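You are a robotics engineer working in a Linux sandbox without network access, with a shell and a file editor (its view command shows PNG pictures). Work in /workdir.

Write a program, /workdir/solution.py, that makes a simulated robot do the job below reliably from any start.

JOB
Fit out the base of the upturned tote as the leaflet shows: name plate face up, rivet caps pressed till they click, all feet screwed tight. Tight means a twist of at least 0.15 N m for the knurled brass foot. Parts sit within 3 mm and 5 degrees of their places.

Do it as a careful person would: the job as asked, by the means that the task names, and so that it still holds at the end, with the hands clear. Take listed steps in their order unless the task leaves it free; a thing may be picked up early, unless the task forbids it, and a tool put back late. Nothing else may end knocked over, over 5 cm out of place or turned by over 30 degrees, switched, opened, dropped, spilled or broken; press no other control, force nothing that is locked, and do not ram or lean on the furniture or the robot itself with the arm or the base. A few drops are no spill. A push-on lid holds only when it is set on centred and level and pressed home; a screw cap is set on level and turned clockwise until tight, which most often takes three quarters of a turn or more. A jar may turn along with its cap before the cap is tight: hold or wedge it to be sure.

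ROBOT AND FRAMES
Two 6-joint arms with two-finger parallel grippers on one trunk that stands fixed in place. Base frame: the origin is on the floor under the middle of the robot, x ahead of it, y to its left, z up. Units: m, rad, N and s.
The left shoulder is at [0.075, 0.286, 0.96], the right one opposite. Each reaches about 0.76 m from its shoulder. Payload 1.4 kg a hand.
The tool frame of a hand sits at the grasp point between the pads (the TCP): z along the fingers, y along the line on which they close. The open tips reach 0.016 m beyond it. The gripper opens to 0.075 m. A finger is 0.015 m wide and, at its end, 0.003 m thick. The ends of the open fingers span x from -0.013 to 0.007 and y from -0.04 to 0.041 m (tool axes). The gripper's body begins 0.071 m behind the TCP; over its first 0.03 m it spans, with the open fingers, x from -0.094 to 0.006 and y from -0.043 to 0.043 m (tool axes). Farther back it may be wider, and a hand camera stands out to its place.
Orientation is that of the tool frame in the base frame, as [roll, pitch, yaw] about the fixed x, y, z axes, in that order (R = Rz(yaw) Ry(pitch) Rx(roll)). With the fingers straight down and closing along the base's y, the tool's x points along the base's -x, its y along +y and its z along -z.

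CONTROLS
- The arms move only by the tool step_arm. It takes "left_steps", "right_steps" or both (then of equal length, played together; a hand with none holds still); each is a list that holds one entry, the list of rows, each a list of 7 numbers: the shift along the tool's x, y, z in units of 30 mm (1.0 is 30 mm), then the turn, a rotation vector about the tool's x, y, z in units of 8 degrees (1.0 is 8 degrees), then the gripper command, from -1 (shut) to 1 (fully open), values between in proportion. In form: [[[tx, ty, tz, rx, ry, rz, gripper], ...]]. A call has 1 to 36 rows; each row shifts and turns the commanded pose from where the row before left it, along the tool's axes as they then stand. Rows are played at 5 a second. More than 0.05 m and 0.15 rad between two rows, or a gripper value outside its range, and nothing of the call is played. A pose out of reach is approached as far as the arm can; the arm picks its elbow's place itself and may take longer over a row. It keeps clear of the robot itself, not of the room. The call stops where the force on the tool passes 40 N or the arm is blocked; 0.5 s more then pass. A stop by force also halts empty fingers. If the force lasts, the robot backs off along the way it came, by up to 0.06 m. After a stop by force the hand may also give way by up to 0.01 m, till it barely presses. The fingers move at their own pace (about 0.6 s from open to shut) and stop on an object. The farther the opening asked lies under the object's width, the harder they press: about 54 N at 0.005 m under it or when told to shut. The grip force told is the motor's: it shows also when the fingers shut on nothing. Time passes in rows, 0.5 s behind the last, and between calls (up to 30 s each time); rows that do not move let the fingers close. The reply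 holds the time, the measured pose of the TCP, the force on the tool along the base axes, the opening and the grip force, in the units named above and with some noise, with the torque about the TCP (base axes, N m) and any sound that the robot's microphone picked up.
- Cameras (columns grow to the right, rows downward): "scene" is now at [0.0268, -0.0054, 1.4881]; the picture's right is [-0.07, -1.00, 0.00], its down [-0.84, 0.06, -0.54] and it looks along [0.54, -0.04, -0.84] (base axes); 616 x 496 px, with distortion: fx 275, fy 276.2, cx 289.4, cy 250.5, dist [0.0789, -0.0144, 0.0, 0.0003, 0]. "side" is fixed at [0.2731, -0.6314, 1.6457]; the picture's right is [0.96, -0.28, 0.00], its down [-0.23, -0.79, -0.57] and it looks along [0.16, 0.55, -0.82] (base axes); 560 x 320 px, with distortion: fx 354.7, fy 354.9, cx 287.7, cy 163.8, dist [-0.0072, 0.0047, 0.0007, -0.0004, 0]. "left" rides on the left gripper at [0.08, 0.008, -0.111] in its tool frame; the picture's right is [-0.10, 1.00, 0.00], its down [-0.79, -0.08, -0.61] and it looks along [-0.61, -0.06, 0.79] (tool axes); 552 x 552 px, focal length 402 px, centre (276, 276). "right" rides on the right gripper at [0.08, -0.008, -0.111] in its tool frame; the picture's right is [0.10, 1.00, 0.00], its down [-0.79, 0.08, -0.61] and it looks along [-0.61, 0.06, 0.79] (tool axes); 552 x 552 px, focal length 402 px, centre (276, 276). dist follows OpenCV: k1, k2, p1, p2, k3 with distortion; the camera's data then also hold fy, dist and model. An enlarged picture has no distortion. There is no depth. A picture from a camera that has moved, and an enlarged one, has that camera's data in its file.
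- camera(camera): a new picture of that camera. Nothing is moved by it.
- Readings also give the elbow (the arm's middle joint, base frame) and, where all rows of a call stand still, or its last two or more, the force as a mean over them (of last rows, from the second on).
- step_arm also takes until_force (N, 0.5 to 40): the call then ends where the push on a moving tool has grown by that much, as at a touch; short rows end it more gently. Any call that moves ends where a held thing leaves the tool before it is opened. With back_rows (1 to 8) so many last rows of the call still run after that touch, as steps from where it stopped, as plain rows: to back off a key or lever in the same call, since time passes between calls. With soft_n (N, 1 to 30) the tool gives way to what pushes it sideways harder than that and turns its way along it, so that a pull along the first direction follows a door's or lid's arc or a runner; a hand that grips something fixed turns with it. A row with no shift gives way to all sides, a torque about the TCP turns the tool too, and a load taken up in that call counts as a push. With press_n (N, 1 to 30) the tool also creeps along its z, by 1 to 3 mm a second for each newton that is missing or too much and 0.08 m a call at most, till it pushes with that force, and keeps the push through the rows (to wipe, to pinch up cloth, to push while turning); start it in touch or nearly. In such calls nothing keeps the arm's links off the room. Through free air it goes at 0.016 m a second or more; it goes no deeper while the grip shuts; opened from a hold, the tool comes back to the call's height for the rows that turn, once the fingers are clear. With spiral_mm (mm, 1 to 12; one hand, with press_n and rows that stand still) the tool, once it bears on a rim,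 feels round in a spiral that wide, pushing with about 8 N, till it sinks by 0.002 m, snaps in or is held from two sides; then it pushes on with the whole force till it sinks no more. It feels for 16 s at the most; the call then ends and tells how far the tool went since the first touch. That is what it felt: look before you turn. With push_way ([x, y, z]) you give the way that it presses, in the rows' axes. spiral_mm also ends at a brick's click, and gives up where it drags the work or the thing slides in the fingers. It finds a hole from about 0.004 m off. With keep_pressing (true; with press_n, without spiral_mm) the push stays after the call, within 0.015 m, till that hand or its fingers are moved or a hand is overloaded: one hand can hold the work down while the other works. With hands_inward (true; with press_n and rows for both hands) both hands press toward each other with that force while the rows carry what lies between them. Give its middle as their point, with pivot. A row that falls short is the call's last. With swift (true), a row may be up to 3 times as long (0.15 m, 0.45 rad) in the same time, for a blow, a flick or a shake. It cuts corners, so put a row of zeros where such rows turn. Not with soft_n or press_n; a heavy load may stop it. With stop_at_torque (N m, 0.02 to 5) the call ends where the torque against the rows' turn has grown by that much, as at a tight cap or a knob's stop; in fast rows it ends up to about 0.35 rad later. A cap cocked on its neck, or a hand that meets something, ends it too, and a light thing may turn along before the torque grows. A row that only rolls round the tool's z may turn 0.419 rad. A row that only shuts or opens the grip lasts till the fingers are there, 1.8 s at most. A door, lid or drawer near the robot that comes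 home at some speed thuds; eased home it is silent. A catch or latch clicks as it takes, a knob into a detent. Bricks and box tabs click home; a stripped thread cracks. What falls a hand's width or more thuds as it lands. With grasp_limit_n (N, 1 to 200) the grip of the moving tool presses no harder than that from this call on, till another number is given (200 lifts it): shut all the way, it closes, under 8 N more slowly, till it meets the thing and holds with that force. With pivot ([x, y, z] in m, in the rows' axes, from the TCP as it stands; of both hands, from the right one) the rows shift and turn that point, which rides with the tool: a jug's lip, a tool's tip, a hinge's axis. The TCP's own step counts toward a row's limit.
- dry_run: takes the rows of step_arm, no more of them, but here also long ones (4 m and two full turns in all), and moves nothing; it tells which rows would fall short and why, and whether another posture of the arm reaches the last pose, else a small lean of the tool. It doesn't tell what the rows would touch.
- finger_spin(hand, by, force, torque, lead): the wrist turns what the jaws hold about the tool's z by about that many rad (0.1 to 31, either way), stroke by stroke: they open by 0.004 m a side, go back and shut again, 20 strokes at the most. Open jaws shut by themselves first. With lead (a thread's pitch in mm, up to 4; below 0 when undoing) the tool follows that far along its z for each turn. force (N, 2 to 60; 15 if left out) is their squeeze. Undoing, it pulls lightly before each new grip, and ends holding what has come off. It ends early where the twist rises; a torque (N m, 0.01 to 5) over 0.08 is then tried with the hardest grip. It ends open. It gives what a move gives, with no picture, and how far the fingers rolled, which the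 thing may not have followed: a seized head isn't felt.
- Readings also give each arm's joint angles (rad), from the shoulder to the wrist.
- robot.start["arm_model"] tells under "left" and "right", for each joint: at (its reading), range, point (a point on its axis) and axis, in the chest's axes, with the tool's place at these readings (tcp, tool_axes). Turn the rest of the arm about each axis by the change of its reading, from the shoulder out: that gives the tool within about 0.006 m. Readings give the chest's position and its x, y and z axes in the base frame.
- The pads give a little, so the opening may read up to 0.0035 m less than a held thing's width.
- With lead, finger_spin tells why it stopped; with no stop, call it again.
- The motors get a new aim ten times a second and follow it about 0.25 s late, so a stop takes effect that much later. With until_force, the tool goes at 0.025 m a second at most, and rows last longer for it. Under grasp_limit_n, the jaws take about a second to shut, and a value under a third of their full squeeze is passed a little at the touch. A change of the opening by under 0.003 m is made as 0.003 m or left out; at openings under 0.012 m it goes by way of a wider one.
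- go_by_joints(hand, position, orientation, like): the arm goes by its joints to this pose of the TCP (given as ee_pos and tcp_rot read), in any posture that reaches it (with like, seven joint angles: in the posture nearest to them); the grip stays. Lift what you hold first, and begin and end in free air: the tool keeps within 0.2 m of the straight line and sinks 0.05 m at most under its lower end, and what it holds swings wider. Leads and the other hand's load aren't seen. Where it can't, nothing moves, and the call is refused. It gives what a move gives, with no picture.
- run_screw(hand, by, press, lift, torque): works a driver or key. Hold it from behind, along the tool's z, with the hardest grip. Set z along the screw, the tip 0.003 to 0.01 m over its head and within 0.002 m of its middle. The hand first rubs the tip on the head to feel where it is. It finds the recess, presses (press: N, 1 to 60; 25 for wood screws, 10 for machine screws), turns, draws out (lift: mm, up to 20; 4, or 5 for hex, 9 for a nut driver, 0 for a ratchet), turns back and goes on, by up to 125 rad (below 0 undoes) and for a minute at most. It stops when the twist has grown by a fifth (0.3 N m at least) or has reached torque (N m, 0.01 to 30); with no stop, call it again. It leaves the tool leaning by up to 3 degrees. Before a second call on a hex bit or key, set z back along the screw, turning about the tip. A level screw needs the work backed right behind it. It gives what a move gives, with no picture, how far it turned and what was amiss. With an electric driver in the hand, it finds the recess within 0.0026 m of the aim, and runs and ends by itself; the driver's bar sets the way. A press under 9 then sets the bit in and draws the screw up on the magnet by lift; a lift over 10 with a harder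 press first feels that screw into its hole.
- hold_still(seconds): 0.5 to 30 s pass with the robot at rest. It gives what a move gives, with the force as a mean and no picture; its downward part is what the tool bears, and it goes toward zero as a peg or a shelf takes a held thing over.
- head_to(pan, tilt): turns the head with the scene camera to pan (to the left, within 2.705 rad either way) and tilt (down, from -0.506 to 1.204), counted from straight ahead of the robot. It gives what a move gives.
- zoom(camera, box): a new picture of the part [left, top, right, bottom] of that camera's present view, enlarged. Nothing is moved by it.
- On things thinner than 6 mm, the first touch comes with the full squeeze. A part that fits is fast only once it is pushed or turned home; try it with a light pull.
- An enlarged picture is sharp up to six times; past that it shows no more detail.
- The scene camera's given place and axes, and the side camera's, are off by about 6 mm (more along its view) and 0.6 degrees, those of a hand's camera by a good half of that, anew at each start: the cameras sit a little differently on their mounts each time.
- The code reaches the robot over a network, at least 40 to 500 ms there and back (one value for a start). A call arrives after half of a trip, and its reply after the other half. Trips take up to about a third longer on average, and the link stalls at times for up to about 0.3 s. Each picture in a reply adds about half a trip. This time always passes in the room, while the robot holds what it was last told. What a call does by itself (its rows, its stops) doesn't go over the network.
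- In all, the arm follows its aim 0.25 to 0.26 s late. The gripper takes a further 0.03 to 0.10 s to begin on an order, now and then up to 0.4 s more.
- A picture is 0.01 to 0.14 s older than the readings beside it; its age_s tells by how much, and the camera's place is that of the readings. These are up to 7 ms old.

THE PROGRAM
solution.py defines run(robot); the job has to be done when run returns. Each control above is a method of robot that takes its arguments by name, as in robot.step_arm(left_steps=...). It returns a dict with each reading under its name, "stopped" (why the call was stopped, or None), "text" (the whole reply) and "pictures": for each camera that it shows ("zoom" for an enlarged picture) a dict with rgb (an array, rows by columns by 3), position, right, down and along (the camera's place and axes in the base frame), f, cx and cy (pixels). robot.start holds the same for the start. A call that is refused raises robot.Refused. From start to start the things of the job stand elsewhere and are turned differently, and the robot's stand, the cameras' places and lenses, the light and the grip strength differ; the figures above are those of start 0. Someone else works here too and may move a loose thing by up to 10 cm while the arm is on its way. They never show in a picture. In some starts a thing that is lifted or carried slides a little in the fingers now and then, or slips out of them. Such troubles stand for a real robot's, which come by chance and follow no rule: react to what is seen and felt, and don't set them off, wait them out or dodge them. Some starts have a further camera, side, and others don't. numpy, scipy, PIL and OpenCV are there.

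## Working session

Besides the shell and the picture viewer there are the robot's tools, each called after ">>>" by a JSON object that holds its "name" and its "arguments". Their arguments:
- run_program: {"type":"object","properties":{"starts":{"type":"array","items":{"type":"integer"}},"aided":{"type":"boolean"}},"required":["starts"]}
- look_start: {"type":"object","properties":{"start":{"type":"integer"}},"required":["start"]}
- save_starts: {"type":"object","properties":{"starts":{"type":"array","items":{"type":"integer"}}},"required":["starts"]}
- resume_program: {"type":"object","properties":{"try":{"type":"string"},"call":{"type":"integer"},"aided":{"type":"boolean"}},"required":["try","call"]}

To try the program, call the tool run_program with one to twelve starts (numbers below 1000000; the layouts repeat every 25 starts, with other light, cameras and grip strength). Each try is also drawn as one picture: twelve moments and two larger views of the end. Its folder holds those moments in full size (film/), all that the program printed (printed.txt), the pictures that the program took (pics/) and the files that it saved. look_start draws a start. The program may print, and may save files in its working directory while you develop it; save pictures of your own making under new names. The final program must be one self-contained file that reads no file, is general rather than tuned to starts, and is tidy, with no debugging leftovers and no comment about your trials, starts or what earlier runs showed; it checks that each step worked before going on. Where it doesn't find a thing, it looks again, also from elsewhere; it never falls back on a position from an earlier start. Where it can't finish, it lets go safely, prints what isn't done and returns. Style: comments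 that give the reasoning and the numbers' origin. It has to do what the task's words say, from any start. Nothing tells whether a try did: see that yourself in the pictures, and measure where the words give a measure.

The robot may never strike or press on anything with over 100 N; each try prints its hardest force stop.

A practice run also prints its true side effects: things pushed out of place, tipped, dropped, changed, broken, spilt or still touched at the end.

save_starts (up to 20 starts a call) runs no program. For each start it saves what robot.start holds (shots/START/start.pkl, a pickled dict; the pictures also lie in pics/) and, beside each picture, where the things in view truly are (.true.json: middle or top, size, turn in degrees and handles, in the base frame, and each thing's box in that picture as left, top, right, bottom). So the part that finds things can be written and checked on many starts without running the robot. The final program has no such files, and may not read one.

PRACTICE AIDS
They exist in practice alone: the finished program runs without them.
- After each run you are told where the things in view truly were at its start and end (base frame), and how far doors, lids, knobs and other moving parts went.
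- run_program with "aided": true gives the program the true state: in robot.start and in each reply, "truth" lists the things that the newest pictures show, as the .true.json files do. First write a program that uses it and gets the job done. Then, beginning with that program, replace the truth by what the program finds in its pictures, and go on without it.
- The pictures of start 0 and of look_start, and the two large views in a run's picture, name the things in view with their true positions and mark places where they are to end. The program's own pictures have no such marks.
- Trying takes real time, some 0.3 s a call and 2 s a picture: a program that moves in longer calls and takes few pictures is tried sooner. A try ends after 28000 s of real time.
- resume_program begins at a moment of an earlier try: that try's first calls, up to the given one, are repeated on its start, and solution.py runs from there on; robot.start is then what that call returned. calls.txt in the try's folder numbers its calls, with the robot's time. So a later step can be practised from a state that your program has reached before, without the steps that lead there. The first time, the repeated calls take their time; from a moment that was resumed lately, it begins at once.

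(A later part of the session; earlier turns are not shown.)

```bash
cd /workdir && ls src dev tools tmp | head -120 && wc -l src/*.py
```

```text
dev:
common.py
db.py
t1.py
t10.py
t11.py
t12.py
t13.py
t14.py
t15.py
t2.py
t3.py
t4.py
t5.py
t6.py
t7.py
t8.py
t9.py

src:
a_geom.py
b_dims.py
c_view.py
d_arm.py
e_rig.py
f_move.py
g_parts.py
h_bench.py
i_hands.py
i_survey.py
j_work.py
k_job.py

tmp:
006_start10.pkl
006_start6.pkl
006_start7.pkl
a.png
b.png
ba.py
c.png
cal.py
cal2.py
cal3.py
cal_10.pkl
cal_6.pkl
cal_7.pkl
chk.py
chk2.py
chk3.py
chk4.py
chk5.py
chk6.py
col.py
core.py
db1.py
db2.py
extra.json
find1.py
find2.py
fit1.py
hand.py
lay.py
m.jpg
mat.py
mat2.py
o1.txt
o2.txt
offl.py
pl1.py
pl2.py
q.py
qz.py
r1.py
rec1.py
replay.py
shape.py
sim1.py
st1.py
study.py
study2.py
study3.py
v1.py
v2.py
vis0.py
ws.py
ws2.py

tools:
build.py
mont.py
tab.py
    77 src/a_geom.py
    24 src/b_dims.py
   215 src/c_view.py
   218 src/d_arm.py
    59 src/e_rig.py
   108 src/f_move.py
   192 src/g_parts.py
   345 src/h_bench.py
   172 src/i_hands.py
   229 src/i_survey.py
   246 src/j_work.py
   217 src/k_job.py
  2102 total
```

```bash
cd /workdir && cat src/a_geom.py src/b_dims.py src/c_view.py
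```

```text
import functools
import itertools

import cv2
import numpy as np
from scipy.optimize import least_squares
from scipy.spatial.transform import Rotation

HANDS = ("left", "right")
UP = np.array([0.0, 0.0, 1.0])
rad = np.radians


def vec(*values):
    return np.array(values, float)


def norm(v):
    return float(np.linalg.norm(v))


def unit(v):
    return np.asarray(v, float) / np.linalg.norm(v)


def rot(rotvec):
    return cv2.Rodrigues(np.asarray(rotvec, float))[0]


def rot_z(angle):
    return rot([0.0, 0.0, angle])


def rotvec(R):
    return Rotation.from_matrix(R).as_rotvec()


def frame(R=None, p=(0.0, 0.0, 0.0)):
    T = np.eye(4)
    if R is not None:
        T[:3, :3] = R
    T[:3, 3] = p
    return T


def flat(x, y, z, yaw):
    """A level frame."""
    return frame(rot_z(yaw), (x, y, z))


def inv(T):
    return frame(T[:3, :3].T, -T[:3, :3].T @ T[:3, 3])


def apply(T, points):
    return np.asarray(points, float) @ T[:3, :3].T + T[:3, 3]


def nudge(x):
    """The small motion of a 6-vector: shift, then rotation vector."""
    return frame(rot(x[3:6]), x[:3])


def unnudge(T):
    return np.r_[T[:3, 3], rotvec(T[:3, :3])]


def shifted(T, by):
    return frame(T[:3, :3], T[:3, 3] + by)


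def heading(T):
    return float(np.arctan2(T[1, 0], T[0, 0]))


def wrap(angle, period=2 * np.pi):
    return (angle + period / 2) % period - period / 2


# ---------------------------------------------------------------------------------------------------------------
# Sizes of the bench, the kit and the hand (m), measured in enlarged pictures. Where things stand is always looked up.
# ---------------------------------------------------------------------------------------------------------------
TABLE_Z = 0.740
BOARD_Z = 0.749
REST_Z = 0.757                      # top of the slats on which the plate and the runners wait
TOTE_Z = 0.8745                     # leather face of the tote; the tote's frame lies in its middle, x along its length
BOARD_HALF = vec(0.370, 0.150)
MAT_HALF = vec(0.368, 0.1458)       # the blue mat on the board
TOTE_HALF = vec(0.120, 0.060)
PLINTH_HALF = vec(0.135, 0.078)     # the wooden plate under the tote
STITCH_HALF = vec(0.1142, 0.0545)   # the white seam round the leather face
STUDS = [vec(x, y, 0.0) for x in (0.086, -0.086) for y in (0.037, -0.037)]
POSTS = [vec(x, 0.0, 0.0) for x in (0.031, -0.031)]
# In the board's frame (x along it to the robot's right): the four slats, and the room behind it that the leaflet takes.
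FIXTURES = ([(0.245 + x, 0.075, (0.005, 0.025), REST_Z) for x in (-0.02, 0.02)]
            + [(-0.255 + x, 0.045, (0.005, 0.068), REST_Z) for x in (-0.059, 0.059)] + [(0, 0.45, (0.6, 0.2), 1.03)])

JAW_OPEN = 0.075
TIP_Z = 0.016                       # the fingers end this far beyond the TCP
TIP_CORNER = vec(0.007, 0.0016, 0.0135)  # corner of a fingertip nearest to the camera; y counts from the pad's face
DOWN = np.diag([-1.0, 1.0, -1.0])   # fingers down, camera on the robot's side


# ---------------------------------------------------------------------------------------------------------------
# Pictures
# ---------------------------------------------------------------------------------------------------------------
class View:
    """One picture, its camera, and colour maps that shadows hardly change.

    blue   = log(B/R): about -0.8 on leather, -0.5 on wood, 0 on grey things, +0.25 on the mat.
    yellow = log(G/R) - 0.42 blue: near 0 on all of those and 0.1 to 0.25 on brass.
    """

    def __init__(self, picture):
        self.rgb = np.asarray(picture["rgb"])
        axes = np.array([picture["right"], picture["down"], picture["along"]], float).T
        self.told = frame(Rotation.from_matrix(axes).as_matrix(), picture["position"])
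        self.T = self.told              # replaced by the calibrated pose where there is one
        self.f = float(picture["f"])
        self.focal = vec(self.f, picture.get("fy", self.f))
        self.centre = vec(picture["cx"], picture["cy"]) - 0.5
        self.dist = np.array(picture.get("dist", np.zeros(5)), float)
        smooth = np.log(cv2.GaussianBlur(self.rgb.astype(np.float32) + 4, (0, 0), 0.7))
        self.light = smooth.mean(2)
        self.blue = smooth[..., 2] - smooth[..., 0]
        self.yellow = smooth[..., 1] - smooth[..., 0] - 0.42 * self.blue
        self.hidden = np.zeros(self.light.shape, np.uint8)

    def balance(self, cast):
        """Takes out the camera's colour cast."""
        self.blue, self.yellow = self.blue - np.float32(cast[0]), self.yellow - np.float32(cast[1])

    def pixels(self, X):
        """Pixels of points in the camera's frame."""
        n = X[..., :2] / np.maximum(X[..., 2:], 1e-3)
        if self.dist.any():
            k1, k2, _, _, k3 = self.dist
            r2 = np.minimum((n ** 2).sum(-1, keepdims=True), 3.0)
            n = n * (1 + r2 * (k1 + r2 * (k2 + r2 * k3)))
        return n * self.focal + self.centre

    def project(self, points):
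        return self.pixels(apply(inv(self.T), points))

    def rays(self, uv):
        """Directions through pixels, in the camera's frame, scaled to z = 1."""
        n = (np.asarray(uv, float) - self.centre) / self.focal
        if self.dist.any():
            n = cv2.undistortPoints(n.reshape(-1, 1, 2), np.eye(3), self.dist).reshape(n.shape)
        return np.concatenate([n, np.ones_like(n[..., :1])], -1)

    def on_level(self, uv, z):
        """Where the rays through pixels meet the height z."""
        d = self.rays(uv) @ self.T[:3, :3].T
        return self.T[:3, 3] + d * (z - self.T[2, 3]) / np.minimum(d[..., 2:], -1e-3)

    def sample(self, image, uv):
        """Values of a map at a grid of pixels; NaN outside the picture."""
        uv = uv.astype(np.float32)
        return cv2.remap(image, uv[..., 0], uv[..., 1], cv2.INTER_LINEAR,
                         borderMode=cv2.BORDER_CONSTANT, borderValue=(np.nan,) * 4)


class Rectangle:
    """A level rectangle of known size and height whose sides can be followed in a picture."""

    def __init__(self, half, z, pitch, response):
        self.z, self.pitch, self.response = z, pitch, response
        # Middle, direction, outward normal and half length of each side.
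        self.sides = ([(vec(0, s * half[1], 0), vec(1, 0, 0), vec(0, s, 0), half[0]) for s in (1, -1)]
                      + [(vec(s * half[0], 0, 0), vec(0, 1, 0), vec(s, 0, 0), half[1]) for s in (1, -1)])
        self.points = np.array([(side, *(middle + t * along)) for side, (middle, along, _, length) in enumerate(self.sides)
                                for t in np.arange(-length, length, 6 * pitch)])

    def marks(self, view, C, reach, slant):
        """Points on the sides as rows (side, x/z, y/z). C is the rectangle's supposed pose in the camera. The strip
        round each side is laid flat and searched for the best straight line within reach (m) and slant (rad)."""
        marks = []
        step = self.pitch * (0.2 if reach < 0.006 else 0.5)
        for side, (middle, along, out, half) in enumerate(self.sides):
            t = np.arange(-half + 0.004, half - 0.004, self.pitch)
            width = reach + half * slant + 6 * self.pitch
            d = np.arange(-width, width, step)
            X = apply(C, middle + t[:, None, None] * along + d[None, :, None] * out)
            uv = np.where(X[..., 2:] > 0.03, view.pixels(X), -9)
            shown = view.sample(1 - view.hidden.astype(np.float32), uv) > 0.99
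            maps = [cv2.blur(np.nan_to_num(view.sample(image, uv)), (1, 5)) for image in (view.blue, view.yellow, view.light)]
            margin = round(4 * self.pitch / step)
            shown = cv2.erode(shown.astype(np.uint8), np.ones((5, 2 * margin + 1)), borderValue=0) > 0
            response = np.where(shown, self.response(*maps, lambda image, by: np.roll(image, -round(by / step), 1)), 0)
            best = (1.2, None, None)    # about ten rows of a clear line
            for s in np.arange(-slant, slant + 1e-9, step / half):
                shear = np.float32([[1, s * self.pitch / step, s * t[0] / step], [0, 1, 0]])
                score = cv2.warpAffine(np.minimum(response, 0.25).astype(np.float32), shear, response.shape[::-1],
                                       flags=cv2.INTER_LINEAR | cv2.WARP_INVERSE_MAP).sum(0) * (np.abs(d) <= reach)
                if score.max() > best[0]:
                    best = (score.max(), s, d[score.argmax()])
            if best[1] is None:
                continue
            near = np.abs(d[None] - best[2] - best[1] * t[:, None]) < 2 * self.pitch
            weight = response ** 2 * near * (shown | ~near).all(1, keepdims=True)
            for i in range(0, len(t), 6):
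                w = weight[i:i + 6]
                if (w.max(1) > 0.04 ** 2).sum() >= 4:
                    X = apply(C, middle + (along * (w.sum(1) @ t[i:i + 6]) + out * (w.sum(0) @ d)) / w.sum())
                    marks.append((side, X[0] / X[2], X[1] / X[2]))
        return np.array(marks).reshape(-1, 3)

    def errors(self, marks, C, f):
        """Pixel distances of the marks from the sides, if the rectangle lies at C."""
        lines = np.array([np.cross(apply(C, middle), C[:3, :3] @ along) for middle, along, _, _ in self.sides])
        lines = (lines / np.linalg.norm(lines[:, :2], axis=1)[:, None])[marks[:, 0].astype(int)]
        return ((lines[:, :2] * marks[:, 1:]).sum(1) + lines[:, 2]) * f

    def information(self, marks, C, f):
        """The information matrix of the pose C, for a small motion in the camera's axes. A mark is good to 0.2 px, but
        a whole view to no better than 0.3 mm and 0.1 degrees, which is what the calibration leaves unexplained."""
        errors = self.errors(marks, C, f)
        J = np.array([self.errors(marks, nudge(d * 1e-6) @ C, f) - errors for d in np.eye(6)]).T / 1e-6 / 0.2
        return np.linalg.inv(np.linalg.inv(J.T @ J + np.eye(6)) + np.diag(np.r_[[0.0003] * 3, rad([0.1] * 3)] ** 2))

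    def fit(self, view, C, reach=0.008):
        """The pose in the camera, its information matrix and the number of sides seen; or None."""
        doubt = np.r_[[reach / 2] * 3, [reach * 2] * 3]
        x = np.zeros(6)
        for window in [reach] * (reach > 0.012) + [min(reach, 0.008), 0.002]:
            marks = self.marks(view, nudge(x) @ C, window, window / self.sides[0][3] * 0.8)
            if len(marks) < 8:
                return None
            x = least_squares(lambda x: np.r_[self.errors(marks, nudge(x) @ C, view.f) / 0.2, x / doubt], x,
                              x_scale=doubt, loss="soft_l1", f_scale=2, max_nfev=30).x
        C = nudge(x) @ C
        marks = marks[np.abs(self.errors(marks, C, view.f)) < 0.6]
        seen = np.bincount(marks[:, 0].astype(int), minlength=4) >= 4
        marks = marks[seen[marks[:, 0].astype(int)]]
        return (C, self.information(marks, C, view.f), int(seen.sum())) if seen.any() else None


def seam_response(blue, yellow, light, beyond):
    """A pale ridge with the same leather on both flanks."""
    flanks = np.array([beyond(blue, by) for by in (0.0024, -0.0024, 0.0036, -0.0036)])
    leather = (flanks.max(0) < -0.35) & (np.ptp(flanks, axis=0) < 0.17) & (np.abs(yellow) < 0.13)
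    return np.maximum(blue - flanks.max(0) - 0.03, 0) * leather


def mat_response(blue, yellow, light, beyond):
    """A step from the blue mat to wood, which is lighter than the runners and less yellow than brass."""
    inner, outer = ([beyond(image, by) for image in (blue, yellow, light)] for by in (-0.005, 0.005))
    mat_to_wood = (inner[0] > -0.1) & (inner[0] - outer[0] > 0.3) & (outer[2] > inner[2] - 0.1) & (outer[1] - inner[1] < 0.09)
    return np.maximum(beyond(blue, -0.001) - beyond(blue, 0.001) - 0.03, 0) * mat_to_wood


SEAM = Rectangle(STITCH_HALF, TOTE_Z, 0.001, seam_response)
MAT = Rectangle(MAT_HALF, BOARD_Z, 0.002, mat_response)


def aim_at_mat(view, C):
    """The turn of the camera, within 8 degrees, that best lays the mat's sides (at C) on steps from blue to wood."""
    inner, outer = (apply(C, [p + by * MAT.sides[int(side)][2] for side, *p in MAT.points]) for by in (-0.012, 0.012))
    blue = cv2.GaussianBlur(np.clip(view.blue, -0.3, 0.1), (0, 0), view.f / 150) + np.where(view.hidden, np.nan, 0).astype(np.float32)
    turns = rad(np.array(list(itertools.product(np.arange(-8, 8.1, 0.7), np.arange(-8, 8.1, 0.7), np.arange(-7, 7.1, 1.4)))))
    R = Rotation.from_rotvec(turns).as_matrix().transpose(0, 2, 1)
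    score = np.nansum(view.sample(blue, view.pixels(inner @ R)) - view.sample(blue, view.pixels(outer @ R)), 1)
    return frame(rot(turns[np.argmax(score - 60 * (turns ** 2).sum(1))]))


def fingertips(view, M, width):
    """Rays to the corners of both fingertips, or None unless both stand dark against plain wood or leather."""
    rays = []
    for side in (-1, 1):
        u, v = view.pixels(apply(M, TIP_CORNER * (1, side, 1) + (0, side * width / 2, 0))).round().astype(int)
        patch = view.rgb[v - 28:v + 36, u - 30:u + 30, 0].astype(np.float32)
        patch = cv2.resize(cv2.GaussianBlur(patch, (0, 0), 0.5), None, fx=8, fy=8, interpolation=cv2.INTER_CUBIC)
        finger, ground = np.percentile(patch, (4, 60))
        dark = cv2.morphologyEx((patch < (finger + ground) / 2).astype(np.uint8), cv2.MORPH_OPEN, np.ones((9, 9)))
        _, labels = cv2.connectedComponents(dark)
        if ground < 1.7 * finger or not labels[-1].any():
            return None
        rows, columns = np.nonzero(labels == np.bincount(labels[-1][labels[-1] > 0]).argmax())
        top, middle = rows.min(), int(columns[rows < rows.min() + 16].mean())
        if top < 56 or not 56 < middle < patch.shape[1] - 56 or top > len(patch) - 56 or (rows < top + 24).sum() > 1400:
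            return None
        beyond = patch[top - 56:top - 20, middle - 56:middle + 56]
        if beyond.min() < 0.75 * beyond.max() or view.blue[v - 28 + (top - 36) // 8, u - 30 + middle // 8] > -0.25:
            return None
        # The edge lies halfway between the brightness of the finger and that of the ground just beyond it.
        window = patch[top - 32:top + 48, middle - 48:middle + 48]
        rows, columns = np.nonzero(window < (np.median(beyond) + np.percentile(window, 5)) / 2)
        tip = vec(middle - 48 + columns[rows < rows.min() + 16].mean() + 0.5, top - 32 + rows.min()) / 8 - 0.5
        rays.append(view.rays(tip + (u - 30, v - 28)))
    return np.array(rays)


def patches(view, image, z, half, pitch):
    """Yields (contrast, pose) of the level rectangles at the height z that stand out most in a map, best first. The
    contrast is taken against the most similar of the four neighbouring strips, so that corners and bands count little."""
    middle, reach = vec(0.45, -0.07, z), 0.62
    grid = middle + np.stack(np.meshgrid(*[np.arange(-reach, reach, pitch)] * 2, [0.0]), -1)[:, :, 0]
    uv = np.where(apply(inv(view.T), grid)[..., 2:] > 0.03, view.project(grid), -9)
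    level = np.nan_to_num(view.sample(np.where(view.hidden, 0, image).astype(np.float32), uv))
    (a, b), rim = np.round(half / pitch).astype(int), int(np.ceil((0.003 + 0.1 * half[1]) / pitch))
    best, yaws = np.full(level.shape, -np.inf), np.zeros(level.shape)
    for yaw in np.arange(-180, 0, 2) if a > b else [0]:
        turn = cv2.getRotationMatrix2D((reach / pitch,) * 2, float(yaw), 1)
        turned = cv2.warpAffine(level, turn, level.shape)
        sides, ends = cv2.blur(turned, (2 * a + 1, 2 * rim + 1)), cv2.blur(turned, (2 * rim + 1, 2 * b + 1))
        around = np.max([np.roll(strips, way * (n + rim + 2), axis) for way in (-1, 1)
                         for strips, n, axis in ((sides, b, 0), (ends, a, 1))], 0)
        contrast = cv2.warpAffine(cv2.blur(turned, (2 * a + 1, 2 * b + 1)) - around, turn, level.shape, flags=cv2.WARP_INVERSE_MAP)
        yaws, best = np.where(contrast > best, rad(yaw), yaws), np.maximum(contrast, best)
    best[(np.abs(grid - middle)[..., :2] > (0.35, 0.6 - half[0])).any(-1)] = -np.inf
    while True:
        at = np.unravel_index(best.argmax(), best.shape)
        T = flat(*grid[at], yaws[at])
        yield best[at], T
        best[(np.abs(apply(inv(T), grid)[..., :2]) < 1.5 * half + 0.004).all(-1)] = -np.inf
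```

```bash
cd /workdir && cat src/d_arm.py src/e_rig.py
```

```text
# ---------------------------------------------------------------------------------------------------------------
# Arms: kinematics, and calibration against the bench
# ---------------------------------------------------------------------------------------------------------------
JOINTS = [0, 1, 3, 4, 5, 6]         # the third of the seven readings is a dummy


def adjoint(T):
    """Carries a small motion (shift, turn) from the frame of T into the frame that T is given in."""
    R, p = T[:3, :3], T[:3, 3]
    return np.block([[R, np.cross(p, R.T).T], [np.zeros((3, 3)), R]])


class Arm:
    """One arm. "Read" poses and angles are those of the motors; "true" ones have the calibrated error added.

    The error has 16 terms: six joint offsets, the sag per N m of the three pitch joints, the play of the first joint,
    and six for how the camera sits on the hand.
    """
    PRIOR = np.r_[np.zeros(6), rad([0.03, 0.2, 0.3, -0.12]), np.zeros(6)]
    SPREAD = np.r_[rad([1.0, 1.0, 2.5, 2.5, 2.5, 3.0]), rad([0.08, 0.3, 0.4, 0.04]), 0.004, 0.004, 0.008, rad([0.3] * 3)]
    STIFFNESS = vec(80, 80, 75, 11, 10, 10)     # N m/rad, from the force readings against the lag of each joint

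    def __init__(self, start, hand, view):
        model = start["arm_model"][hand]
        chest = frame(np.array(start["chest axes"], float).T, start["chest position"])
        self.hand = hand
        self.at = np.array(model["at"])[JOINTS]
        self.limits = np.array(model["range"])[JOINTS].T
        self.limits[0, 2] = 0.45        # the elbow is straight at 0.24, and near there it moves wildly for small steps
        self.points = apply(chest, np.array(model["point"])[JOINTS])
        self.axes = np.array([unit(chest[:3, :3] @ a) for a in np.array(model["axis"])[JOINTS]])
        self.tool_at = chest @ frame(Rotation.from_matrix(np.array(model["tool_axes"]).T).as_matrix(), model["tcp"])
        self.base = self.points[0]
        self.error = self.PRIOR.copy()
        self.way = 0.0                  # the way the first joint last turned, which takes up its play
        self.q = None
        self.command = None             # joint angles asked of it while it bears on something
        self.setbacks = []              # tool poses at which something went wrong
        self.note(start)
        self.jaw = min(self.width, JAW_OPEN) if start[hand + "_grasp_force"] < 5 else 0.0
        self.mount = inv(self.read) @ view.told
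        self.lens = view.f, len(view.rgb)

    def note(self, reply):
        q = np.array(reply[self.hand + "_joint angles"])[JOINTS]
        if self.q is not None:
            self.way = float(np.clip(self.way + (q[0] - self.q[0]) / abs(self.PRIOR[9]), -1, 1))
        self.q = q
        self.read = frame(Rotation.from_euler("xyz", reply[self.hand + "_tcp_rot"]).as_matrix(), reply[self.hand + "_ee_pos"])
        self.width = reply[self.hand + "_width"]
        self.squeeze = reply[self.hand + "_grasp_force"]
        self.force = np.array(reply.get(self.hand + "_mean force", reply[self.hand + "_wrist_force"]), float)
        self.torque = np.array(reply[self.hand + "_torque"], float)

    def chain(self, q):
        """The tool's pose, and a point and the axis of each joint."""
        R, p = np.eye(3), np.zeros(3)
        points, axes = np.empty((6, 3)), np.empty((6, 3))
        for i in range(6):
            points[i], axes[i] = R @ self.points[i] + p, R @ self.axes[i]
            R = R @ rot(self.axes[i] * (q[i] - self.at[i]))
            p = points[i] - R @ self.points[i]
        return frame(R, p) @ self.tool_at, points, axes

    def error_map(self, q, way):
        """The matrix that turns the first ten error terms into errors of the joint angles."""
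        tool, points, axes = self.chain(q)
        masses = [(1.2, (points[1] + points[2]) / 2), (1.0, (points[2] + points[3]) / 2),
                  (1.5, apply(tool, (-0.044, 0, -0.14)))]      # rough; the sag terms take up the scale
        B = np.eye(6, 10)
        for j in (1, 2, 3):
            moment = sum(m * (c - points[j]) for m, c in masses[j - 1:]) * 9.81
            B[j, 5 + j] = moment[0] * axes[j, 1] - moment[1] * axes[j, 0]
        B[0, 9] = way
        return B

    def true_angles(self, q, way=0.0):
        return q + self.error_map(q, way) @ self.error[:10]

    def true_pose(self, q, way=0.0):
        return self.chain(self.true_angles(q, way))[0]

    @property
    def correction(self):
        """Takes read poses near the present one to true poses."""
        return self.true_pose(self.q, self.way) @ inv(self.chain(self.q)[0])

    @property
    def tool(self):
        return self.correction @ self.read

    @property
    def camera_in_tool(self):
        return self.mount @ nudge(self.error[10:])

    def give(self, q, point, force, torque=(0, 0, 0)):
        """How far the command must lie beyond the joint angles q for the hand to exert a force at a point."""
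        _, points, axes = self.chain(self.true_angles(q))
        return (np.cross(axes, point - points) @ force + axes @ torque) / self.STIFFNESS

    def solve(self, T, seed=None, margin=0.04):
        """Read joint angles that put the tool truly at T, or None if they lie within margin of a joint's end."""
        if seed is None:
            azimuth = np.arctan2(*(T[:3, 3] - 0.2 * T[:3, 2] - self.base)[1::-1])
            seed = vec(azimuth * self.axes[0, 2], 0.6, 1.4, 1.0, np.pi / 2, 0.0)
            tool, _, axes = self.chain(seed)
            own_x = tool[:3, :3].T @ T[:3, 0]
            seed[5] = np.clip(np.arctan2(own_x[1], own_x[0]) * (axes[5] @ tool[:3, 2]), -2, 2)
        q = np.array(seed, float)
        low, high = self.limits[0] + margin, self.limits[1] - margin
        last = np.inf
        for i in range(30):
            if i < 8:
                offset = self.true_angles(q) - q
            tool, points, axes = self.chain(q + offset)
            miss = np.r_[T[:3, 3] - tool[:3, 3], 0.3 * cv2.Rodrigues(T[:3, :3] @ tool[:3, :3].T)[0].ravel()]
            if norm(miss) < 3e-5:
                return q
            if i > 4 and norm(miss) > 0.93 * last:
                return None
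            last = norm(miss)
            J = np.vstack([np.cross(axes, tool[:3, 3] - points).T, 0.3 * axes.T])
            step = np.linalg.solve(J.T @ J + 1e-6 * np.eye(6), J.T @ miss)
            q = np.clip(q + step * min(1.0, 0.5 / np.abs(step).max()), low, high)
        return None


def stance_at(arm, q, way=0.0):
    """What the error of a hand's camera depends on."""
    return arm, arm.error_map(q, way), q


class Calibration:
    """Fits both arms' errors, the scene camera's error and the places of the mat and the tote to all views of them and
    of the fingertips. Both are level rectangles of known size, so a view of either gives the camera's pose against it.

    The unknowns, in order: 16 for each arm, 6 for the scene camera, and x, y and yaw for the mat and for the tote.
    """
    TARGETS = (MAT, SEAM)
    SPREAD = np.r_[Arm.SPREAD, Arm.SPREAD, 0.005, 0.005, 0.012, rad([0.5] * 3), [0.05, 0.05, 0.2] * 2]
    COLUMNS = {"left": slice(0, 16), "right": slice(16, 32)}

    def __init__(self, arms):
        self.arms = arms
        self.scene = np.zeros(6)
        self.places = np.zeros((2, 3))
        self.covariance = np.diag(self.SPREAD ** 2)
        self.views = []
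        self.tips = []

    def place(self, i):
        x, y, yaw = self.places[i]
        return flat(x, y, self.TARGETS[i].z, yaw)

    def camera(self, view):
        """The true pose of a picture's camera."""
        if view.stance is None:
            return view.told @ nudge(self.scene)
        arm, B, q = view.stance
        return arm.chain(q + B @ arm.error[:10])[0] @ inv(arm.chain(q)[0]) @ view.told @ nudge(arm.error[10:])

    @staticmethod
    def sensitivity(stance, camera):
        """How a hand's camera moves, in its own axes, with each of the arm's error terms."""
        arm, B, q = stance
        _, points, axes = arm.chain(q + B @ arm.error[:10])
        return np.c_[adjoint(inv(camera)) @ np.vstack([np.cross(points, axes).T, axes.T]) @ B, np.eye(6)]

    def measure(self, view, *reaches):
        """Finds the mat and the seam in a picture, each within its reach of where it should be (0: not at all)."""
        view.T, view.fits = self.camera(view), []
        for i, reach in enumerate(reaches):
            C = inv(view.T) @ self.place(i)
            fit = reach and self.TARGETS[i].fit(view, aim_at_mat(view, C) @ C if reach > 0.02 else C, reach)
            if fit:
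                view.fits.append((i, *fit))
        if view not in self.views:
            self.views.append(view)

    def update(self):
        """Three Gauss-Newton rounds. A view that fits badly counts for little."""
        prior = np.r_[Arm.PRIOR, Arm.PRIOR, np.zeros(6), self.places.ravel()]
        z = np.r_[self.arms["left"].error, self.arms["right"].error, self.scene, self.places.ravel()]
        for slack in (400, 100, 25):
            rows, misses = [], []
            for view in self.views:
                view.T = self.camera(view)
                for i, C, information, _ in view.fits:
                    x, y, _ = self.places[i]
                    J = np.zeros((6, len(z)))
                    J[:, 38 + 3 * i:41 + 3 * i] = adjoint(inv(view.T)) @ np.array(
                        [[1, 0, 0, 0, 0, 0], [0, 1, 0, 0, 0, 0], [y, -x, 0, 0, 0, 1]], float).T
                    if view.stance is None:
                        J[:, 32:38] = -np.eye(6)
                    else:
                        J[:, self.COLUMNS[view.stance[0].hand]] = -self.sensitivity(view.stance, view.T)
                    weight = np.linalg.cholesky(information).T
                    rows.append(weight @ J)
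                    misses.append(weight @ unnudge(inv(view.T) @ self.place(i) @ inv(C)))
            for arm, width, rays in self.tips:
                for side, ray in zip((-1, 1), rays):
                    X = apply(inv(arm.camera_in_tool), TIP_CORNER * (1, side, 1) + (0, side * width / 2, 0))
                    across = np.c_[np.eye(2), -ray[:2]] / 0.00015
                    J = np.zeros((2, len(z)))
                    J[:, self.COLUMNS[arm.hand]][:, 10:] = across @ np.c_[-np.eye(3), np.cross(X, np.eye(3)).T]
                    rows.append(J)
                    misses.append(across @ X)
            self.misfits = [norm(miss) for miss in misses]
            trust = [1 / np.sqrt(1 + misfit ** 2 / slack) for misfit in self.misfits]
            J = np.vstack([np.diag(1 / self.SPREAD)] + [t * row for t, row in zip(trust, rows)])
            miss = np.concatenate([(z - prior) / self.SPREAD] + [t * miss for t, miss in zip(trust, misses)])
            self.covariance = np.linalg.inv(J.T @ J)
            z = z - self.covariance @ J.T @ miss
            for hand, columns in self.COLUMNS.items():
                self.arms[hand].error = z[columns]
            self.scene, self.places = z[32:38], z[38:].reshape(2, 3)


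# ---------------------------------------------------------------------------------------------------------------
# The robot's controls
# ---------------------------------------------------------------------------------------------------------------
class Rig:
    """Thin layer over the robot: keeps the arms' readings, turns poses into rows, and gives calibrated views."""

    def __init__(self, robot):
        self.robot = robot
        pictures = {hand: robot.start["pictures"].get(hand) or robot.camera(camera=hand)["pictures"][hand] for hand in HANDS}
        self.arms = {hand: Arm(robot.start, hand, View(pictures[hand])) for hand in HANDS}
        self.calibration = Calibration(self.arms)
        self.casts = {}                 # each camera's colour cast, once it has seen the mat
        self.reply = robot.start
        self.snapped = False            # set by the sound of a cap going home

    def call(self, control, **arguments):
        self.reply = getattr(self.robot, control)(**arguments)
        sounds = "".join(self.reply["text"].lower().split("heard")[1:])
        self.snapped = self.snapped or "snap" in sounds or "click" in sounds
        for arm in self.arms.values():
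            if arm.hand + "_ee_pos" in self.reply:
                arm.note(self.reply)
        return self.reply

    def play(self, arm, path, jaws=None, **options):
        """Steps the commanded pose as the path steps from its first pose. Returns why it stopped, or None."""
        rows = []
        for i in range(1, len(path)):
            step = unnudge(inv(path[i - 1]) @ path[i])
            arm.jaw = arm.jaw if jaws is None else jaws[i - 1]
            rows.append([*map(float, step[:3] / 0.03), *map(float, step[3:] / rad(8)), 2 * float(arm.jaw) / JAW_OPEN - 1])
        for i in range(0, len(rows), 36):
            stopped = self.call("step_arm", **{arm.hand + "_steps": [rows[i:i + 36]]}, **options)["stopped"]
            if stopped:
                return stopped
        return None

    def look(self, camera, box=None):
        if box is None:
            view = View(self.robot.camera(camera=camera)["pictures"][camera])
        else:
            view = View(self.robot.zoom(camera=camera, box=[int(b) for b in box])["pictures"]["zoom"])
        view.balance(self.casts.get(camera, (0, 0)))
        view.stance = None
        if camera in self.arms:
            arm = self.arms[camera]
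            view.stance = stance_at(arm, arm.q, arm.way)
            view.hidden = finger_mask(view, inv(arm.camera_in_tool), arm.width)
        view.T = self.calibration.camera(view)
        return view


def line(A, B, step=0.03, turn=0.12):
    """Poses from A to B, both included, with the TCP on a straight line."""
    shift, spin = B[:3, 3] - A[:3, 3], rotvec(A[:3, :3].T @ B[:3, :3])
    n = max(1, int(np.ceil(max(norm(shift) / step, norm(spin) / turn) - 1e-9)))
    return [frame(A[:3, :3] @ rot(spin * i / n), A[:3, 3] + shift * i / n) for i in range(n + 1)]
```

```bash
cd /workdir && cat src/f_move.py src/g_parts.py
```

```text
# ---------------------------------------------------------------------------------------------------------------
# Free room, and moves through it
# ---------------------------------------------------------------------------------------------------------------
class Trouble(Exception):
    """A step did not come out as it should."""


def attitude(yaw, lean=0.0, tilt=0.0):
    """A hand that points down with its camera behind it as seen along yaw. Lean turns it about the closing line, so
    that the fingers point ahead and the camera sinks; tilt lifts one finger against the other."""
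    return rot_z(yaw) @ rot([tilt, 0, 0]) @ rot([0, -lean, 0]) @ DOWN


@functools.lru_cache(maxsize=None)
def hand_hull(width):
    """Balls (x, y, z, radius) on the outside of the hand, in the tool's frame."""
    balls = []
    for side in (-1, 1):
        for z in np.arange(TIP_Z, -0.05, -0.007):
            back = np.interp(z, (-0.047, -0.030, TIP_Z), (-0.085, -0.045, -0.006))
            thick = np.interp(z, (-0.040, TIP_Z), (0.035, 0.003))
            across = np.linspace(0, thick, 2 + int(thick / 0.015))
            balls += [(x, side * (width / 2 + y), z, 0) for x in (back, 0.007) for y in across]
            balls += [(x, side * (width / 2 + y), z, 0) for x in np.arange(-0.001, back, -0.014) for y in (0, thick)]
        rail = max(0.050, width / 2 + 0.035)
        balls += [(x, side * y, z, 0) for x, z in ((-0.094, -0.055), (-0.094, -0.085), (0.006, -0.055), (0.006, -0.085))
                  for y in np.linspace(0.006, rail, 5)]
        balls += [(x, side * rail, z, 0) for x in np.linspace(-0.077, -0.011, 5) for z in (-0.055, -0.085)]
    balls += [(-0.044, 0, z, 0.034) for z in (-0.10, -0.13)]
    balls += [(0.083, 0, -0.113, 0.023), (0.05, 0, -0.113, 0.010), (0.02, 0, -0.113, 0.010)]     # camera and its rod
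    return np.array(balls)


def arm_hull(arm, q, width, load=(), caution=0.0):
    """Balls round the hand, what it carries (balls in the tool's frame), the wrist and the forearm.

    The fingertips are placed by sight, so errors grow with the distance from them: the balls grow by caution times that.
    """
    tool, joints, _ = arm.chain(arm.true_angles(q))
    hand = np.vstack([hand_hull(round(width, 3)), *load])
    links = [joints[4], joints[5]] + [joints[3] + (joints[2] - joints[3]) * t for t in np.linspace(0, 1, 5)]
    from_tips = np.r_[np.minimum(TIP_Z - hand[:, 2], 0.12), [0.12] * len(links)]
    radii = np.r_[hand[:, 3], [0.048] * len(links)] + caution * from_tips
    return np.c_[np.vstack([apply(tool, hand[:, :3]), links]), radii]


def box(T, half, low, high):
    """An upright box round the level frame T, from the height low to high, as (frame's inverse, half sizes)."""
    return inv(flat(T[0, 3], T[1, 3], (low + high) / 2, heading(T))), vec(half[0], half[1], (high - low) / 2)


def gap(balls, boxes):
    """The least distance between balls and boxes; below zero where they overlap."""
    frames, halves = np.array([b[0] for b in boxes]), np.array([b[1] for b in boxes])
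    beyond = np.abs(balls[:, :3] @ frames[:, :3, :3].transpose(0, 2, 1) + frames[:, None, :3, 3]) - halves[:, None]
    distance = np.sqrt((np.maximum(beyond, 0) ** 2).sum(2)) + np.minimum(beyond.max(2), 0)
    return float((distance - balls[:, 3]).min())


# The robot's own deck, and side walls that keep the arms over the bench.
FENCE = [box(flat(-0.06, 0, 0, 0), (0.20, 0.45), 0.5, 0.91),
         box(flat(0.4, 0.76, 0, 0), (1.0, 0.2), 0.5, 1.6), box(flat(0.4, -0.92, 0, 0), (1.0, 0.2), 0.5, 1.6)]


def raised(arm, q, height):
    """Joint angles with the TCP straight over its place at q, the hand leaning outward as far as reach demands."""
    T = arm.true_pose(q)
    if T[2, 3] >= height:
        return q
    outward = np.cross(unit((T[:3, 3] - arm.base) * (1, 1, 0)), UP)
    for lean in rad(np.arange(0, 50, 6)):
        found = arm.solve(frame(rot(outward * lean) @ T[:3, :3], (T[0, 3], T[1, 3], height)), q)
        if found is not None:
            return found
    return None


def joint_path(stations):
    """Even joint steps through the stations, small enough for one row each."""
    path = [stations[0]]
    for a, b in zip(stations, stations[1:]):
        d = np.abs(b - a)
        n = int(np.ceil(max((d @ (0.6, 0.6, 0.45, 0.25, 0.2, 0.05)) / 0.045, (d[[0, 4, 5]].sum() + abs(sum((b - a)[1:4]))) / 0.13)))
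        path += [a + (b - a) * i / n for i in range(1, n + 1)]
    return path


def plan_route(arm, goal, boxes, width, load=()):
    """The lowest joint path to the goal that keeps 25 mm clear (near its ends: as clear as they are), or None."""
    ends = [(arm.true_pose(q)[:3, 3], gap(arm_hull(arm, q, width, load), boxes)) for q in (arm.q, goal)]

    def free(q):
        tcp = arm.true_pose(q)[:3, 3]
        wanted = min([0.025] + [room - 0.003 + 0.1 * norm(tcp - end) for end, room in ends])
        return gap(arm_hull(arm, q, width, load), boxes) >= wanted

    for height in (0.0, 0.80, 0.84, 0.92, 0.95, 0.98, 1.01, 1.05):
        over = [raised(arm, q, height) for q in (arm.q, goal)]
        if over[0] is None or over[1] is None:
            continue
        halfway = [raised(arm, q, (end[2] + height) / 2) for q, (end, _) in zip((arm.q, goal), ends)]
        stations = [q for q in (arm.q, halfway[0], over[0], over[1], halfway[1], goal) if q is not None]
        path = joint_path(stations)
        if all(free(q) for q in path[1:-1]):
            return path
    return None


# ---------------------------------------------------------------------------------------------------------------
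# The parts, and fitting their outlines to pictures
# ---------------------------------------------------------------------------------------------------------------
def ring(radius, z, x=0.0, y=0.0, n=32):
    angles = np.arange(n) * 2 * np.pi / n
    return np.c_[x + radius * np.cos(angles), y + radius * np.sin(angles), np.full(n, z)]


class Kind:
    """A kind of part. Its frame lies in the middle of its underside, with x along its length."""

    def __init__(self, name, corners, rims, colour, spread, holes=(), face=None):
        self.name = name
        self.corners = np.vstack(corners)       # their convex hull is the part's shape
        self.shown = np.vstack(face or corners)     # and this is what stands out of it in a picture
        self.half, self.height = self.corners[:, :2].max(0), self.corners[:, 2].max()
        self.band = self.corners[self.corners[:, 1] > self.half[1] - 1e-6, 2].max()    # height of its straight side
        self.rims = rims                        # circles (radius, z, x) that show while their face is toward the camera
        self.colour, self.spread = vec(*colour), vec(*spread)   # of (blue, yellow)
        self.holes = [vec(x, 0, 0) for x in holes]
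        self.round = not holes

    def likeness(self, blue, yellow):
        d = (np.stack([blue, yellow], -1) - self.colour) / self.spread
        return 1 / (1 + (d ** 2).sum(-1) ** 2)


def slab(length, width, corner, *heights):
    return [ring(corner, z, sx * (length / 2 - corner), sy * (width / 2 - corner), 16)
            for sx in (-1, 1) for sy in (-1, 1) for z in heights]


def turned(*profile):
    return [ring(radius, z, n=48) for radius, z in profile]


FOOT = Kind("foot", turned((0.011, 0), (0.011, 0.0097), (0.0092, 0.013), (0.0054, 0.0157)), [(0.004, 0, 0), (0.0108, 0, 0)],
            (-1.0, 0.19), (0.75, 0.14))
CAP = Kind("cap", turned((0.0065, 0), (0.007, 0.0006), (0.007, 0.0077), (0.005, 0.010)),
           [(0.005, 0.010, 0), (0.0036, 0, 0), (0.0065, 0, 0)], (0.0, 0.0), (0.2, 0.07))
STUD = Kind("stud", turned((0.003, 0), (0.003, 0.0112), (0.002, 0.0128)), [(0.002, 0.0128, 0)], (0, 0), (1, 1))
POST = Kind("post", turned((0.0025, 0), (0.0025, 0.0074), (0.0016, 0.0091)), [(0.0016, 0.0091, 0)], (0, 0), (1, 1))
# The plate's polished sides mirror what it lies over, so only its face can be told from that.
PLATE = Kind("plate", slab(0.082, 0.024, 0.005, 0, 0.003), [(0.0033, 0.003, x) for x in (0.031, -0.031)],
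             (-0.9, 0.17), (0.55, 0.11), (0.031, -0.031), slab(0.082, 0.024, 0.005, 0.0025))
RUNNER = Kind("runner", slab(0.204, 0.026, 0.008, 0, 0.005), [(0.0037, z, x) for x in (0.086, -0.086) for z in (0, 0.005)],
              (-0.42, -0.11), (0.3, 0.07), (0.086, -0.086))


def finger_mask(view, M, width):
    """The pixels that the fingers and their rail hide. M: the tool in the camera."""
    mask = np.zeros(view.light.shape, np.uint8)
    balls = hand_hull(round(width, 3))
    solid = balls[(balls[:, 3] == 0) & (balls[:, 2] > -0.06), :3]
    for block in (solid[(solid[:, 1] > 0) & (solid[:, 2] > -0.05)], solid[(solid[:, 1] < 0) & (solid[:, 2] > -0.05)],
                  solid[solid[:, 2] < -0.05]):
        cv2.fillConvexPoly(mask, cv2.convexHull(view.pixels(apply(M, block)).round().astype(np.int32)), 1)
    return cv2.dilate(mask, np.ones((int(view.f / 130) * 2 + 1,) * 2))


def outline(kind, view, C):
    """Points (part's frame) on the part's outline and round its holes, and the way out of the part in the picture."""
    loops = [kind.shown[cv2.convexHull(view.pixels(apply(C, kind.shown)).astype(np.float32), returnPoints=False)[:, 0]]]
    eye = inv(C)[:3, 3]
    loops += [ring(radius, z, x, n=48) for radius, z, x in kind.rims if unit(eye - (x, 0, z))[2] * (1 if z else -1) > 0.1]
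    points, normals, rims = [], [], []
    for i, loop in enumerate(loops):
        loop = np.vstack([loop, loop[:1]])
        uv = view.pixels(apply(C, loop))
        steps = np.diff(uv, axis=0)
        length = np.r_[0, np.cumsum(np.linalg.norm(steps, axis=1) + 1e-9)]
        at = (np.arange(n := (24 if i else 48) if kind.round else (12 if i else 120)) + 0.5) / n * length[-1]
        k = np.searchsorted(length, at) - 1
        t = ((at - length[k]) / np.diff(length)[k])[:, None]
        depth = apply(C, loop)[:, 2:]
        t = t * depth[k] / (t * depth[k] + (1 - t) * depth[k + 1])      # even in the picture, not on the part
        across = steps[k, ::-1] * (1, -1) / np.diff(length)[k, None]
        outward = np.sign(((uv[k] - uv.mean(0)) * across).sum(1, keepdims=True)) * (-1 if i else 1)
        points.append(loop[k] * (1 - t) + loop[k + 1] * t)
        normals.append(across * outward)
        rims.append(np.full(n, i > 0))
    return np.vstack(points), np.vstack(normals), np.concatenate(rims)


def edge_profiles(kind, view, uv, normals, rims, offsets):
    """How much each place along each normal looks like the part's edge; NaN where it is hidden."""
    grid = uv[:, None] + offsets[None, :, None] * normals[:, None]
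    blur = max(1.0, view.f / 800)
    at = {d: [view.sample(image, grid + d * blur * normals[:, None]) for image in (view.blue, view.yellow, view.light)]
          for d in (-2, -0.7, 0.7, 2)}
    change = np.sqrt(sum((w * (a - b)) ** 2 for w, a, b in zip((1, 3, 1 if kind.round else 0.4), at[-0.7], at[0.7])))
    if not kind.round:                  # the round parts mirror their surroundings, so any sharp edge may be theirs
        leaving = kind.likeness(*at[-2][:2]) - kind.likeness(*at[2][:2])
        change *= np.clip(np.where(rims[:, None], np.maximum(leaving, 2 * (at[-2][2] - at[2][2])), leaving), 0, 1)
    return change + view.sample(np.where(view.hidden, np.nan, 0).astype(np.float32), grid)


def fit_outline(kind, view, T, covariance, reach):
    """Fits a part near the pose T, searching reach (m) to each side of its outline. Returns the pose, its covariance
    and the share of the visible outline that was found where it should be.

    A seventh unknown lets all edges lie up to 0.04 mm too far out or in, so that size is not trusted blindly for depth.
    """
    C0 = inv(view.T) @ T
    root = np.diag(np.full(7, 0.00004))
    root[:6, :6] = np.linalg.cholesky(covariance + 1e-14 * np.eye(6))
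    u = np.zeros(7)
    for stage, window in enumerate((reach, 0.0015, 0.0008, 0.0005)):
        C = C0 @ nudge(root @ u)
        points, normals, rims = outline(kind, view, C)
        uv, scale = view.pixels(apply(C, points)), view.f / max(C[2, 3], 0.05)
        window = max(window * scale, 2.0)
        offsets = np.linspace(-1.5, 1.5, 61) * window
        profiles = edge_profiles(kind, view, uv, normals, rims, offsets)
        shown = np.isfinite(profiles[:, 27:34]).all(1)
        profiles, expected = np.nan_to_num(profiles), np.zeros(len(uv))
        if stage == 0:                  # first the shift in the picture that suits the whole outline best
            shifts = np.array(list(itertools.product(np.linspace(-window, window, 31), repeat=2)))
            index = np.round(shifts @ normals.T / window * 20 + 30).astype(int)
            soft = np.sqrt(cv2.GaussianBlur(profiles, (7, 1), 0))
            expected = normals @ shifts[soft[np.arange(len(uv)), index].sum(1).argmax()]
            window = max(0.4 * window, 2.0)
        weighted = profiles * np.exp(-0.5 * ((offsets - expected[:, None]) / window) ** 2)
        near_peak = np.abs(offsets - offsets[weighted.argmax(1), None])
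        crest = np.where(near_peak < max(1.5, view.f / 600, 1.1 * (offsets[1] - offsets[0])), profiles, 0) ** 2
        found = (weighted.max(1) > 0.02) & shown
        if found.sum() < 10:
            return T, covariance, 0.0
        edges = uv + normals * (crest @ offsets / (crest.sum(1) + 1e-12))[:, None]

        def misses(u):
            return ((view.pixels(apply(C0 @ nudge(root @ u), points)) - edges) * normals).sum(1) + root[6] @ u * scale

        J = np.array([misses(u + 0.01 * d) - misses(u) for d in np.eye(7)]).T / 0.01
        for _ in range(6):              # Gauss-Newton with Cauchy weights; four neighbouring points count as one
            miss = misses(u)
            noise = max(0.0001 * scale, 0.3, np.median(np.abs(miss[found])))
            weights = found / (noise ** 2 + miss ** 2) / 4
            information = J.T @ (J * weights[:, None]) + np.eye(7)
            u = u - np.linalg.solve(information, J.T @ (weights * miss) + u)
    tolerance = max(0.0004 * scale, 0.7) * (1 if kind.round else 1.8)       # a slab's chamfer shows light or dark
    share = (found & (np.abs(misses(u)) < tolerance)).sum() / max(shown.sum(), len(uv) / 3)
    return T @ nudge(root @ u), (root @ np.linalg.inv(information) @ root.T)[:6, :6], float(share)


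def evidence(kind, view, T):
    """How well a picture bears out the pose T: +1 for an outline that is sharp all round and -1 for none, and as much
    again for the rims, which tell apart postures that have the same outline. Shadows and sheen are not sharp."""
    C = inv(view.T) @ T
    points, normals, rims = outline(kind, view, C)
    offsets = max(0.7, 0.0003 * view.f / max(C[2, 3], 0.05)) * np.arange(-4, 4.1, 0.5)
    profiles = edge_profiles(kind, view, view.pixels(apply(C, points)), normals, rims, offsets)
    sharp = profiles[:, 6:11].max(1) - 1.3 * np.maximum(profiles[:, :4].mean(1), profiles[:, -4:].mean(1))
    score = float(np.nansum(np.clip(sharp / 0.03, 0, 2) - 1) / (~rims).sum())
    for z, way in ((0.0, -1), (kind.height, 1)):    # where an end shows, the underside has a dark bore and the top has none
        face, middle = (np.median(view.sample(view.light, view.project(apply(T, ring(radius, z)))[None]))
                        for radius in (0.0046, 0.0012))
        if way * unit(inv(C)[:3, 3])[2] > 0.3 and np.isfinite(face - middle):
            score -= 1.5 * way * float(np.clip(face - middle - 0.3, -0.3 * (way < 0), 0.3))
    return score


class Thing:
    """A part, or the tote: its pose T, and the covariance of a small motion in its own axes."""

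    def __init__(self, kind, T, *doubt):
        self.kind, self.T, self.covariance = kind, T, np.zeros((6, 6))
        self.loosen(*doubt)

    def loosen(self, shift=0.0, height=0.0, tilt=0.0, spin=0.0):
        """Adds doubt: level shift, height, tilt, and spin about the vertical."""
        R = np.kron(np.eye(2), self.T[:3, :3])
        self.covariance = self.covariance + R.T @ np.diag(vec(shift, shift, height, tilt, tilt, spin) ** 2 + 1e-12) @ R

    def refine(self, view, reach, least=0.6, feature=None):
        """Takes in a picture of the thing, or of a feature (kind, pose) on it, if enough of the outline fits."""
        kind, at = feature or (self.kind, np.eye(4))
        into, back = adjoint(inv(at)), adjoint(at)
        T, covariance, share = fit_outline(kind, view, self.T @ at, into @ self.covariance @ into.T, reach)
        if share >= least:
            self.T, self.covariance = T @ inv(at), back @ covariance @ back.T
        return share >= least

    @property
    def tilt(self):
        return float(np.arccos(np.clip(self.T[2, 2], -1, 1)))

    @property
    def middle(self):
        return apply(self.T, (0, 0, self.kind.band / 2))
```

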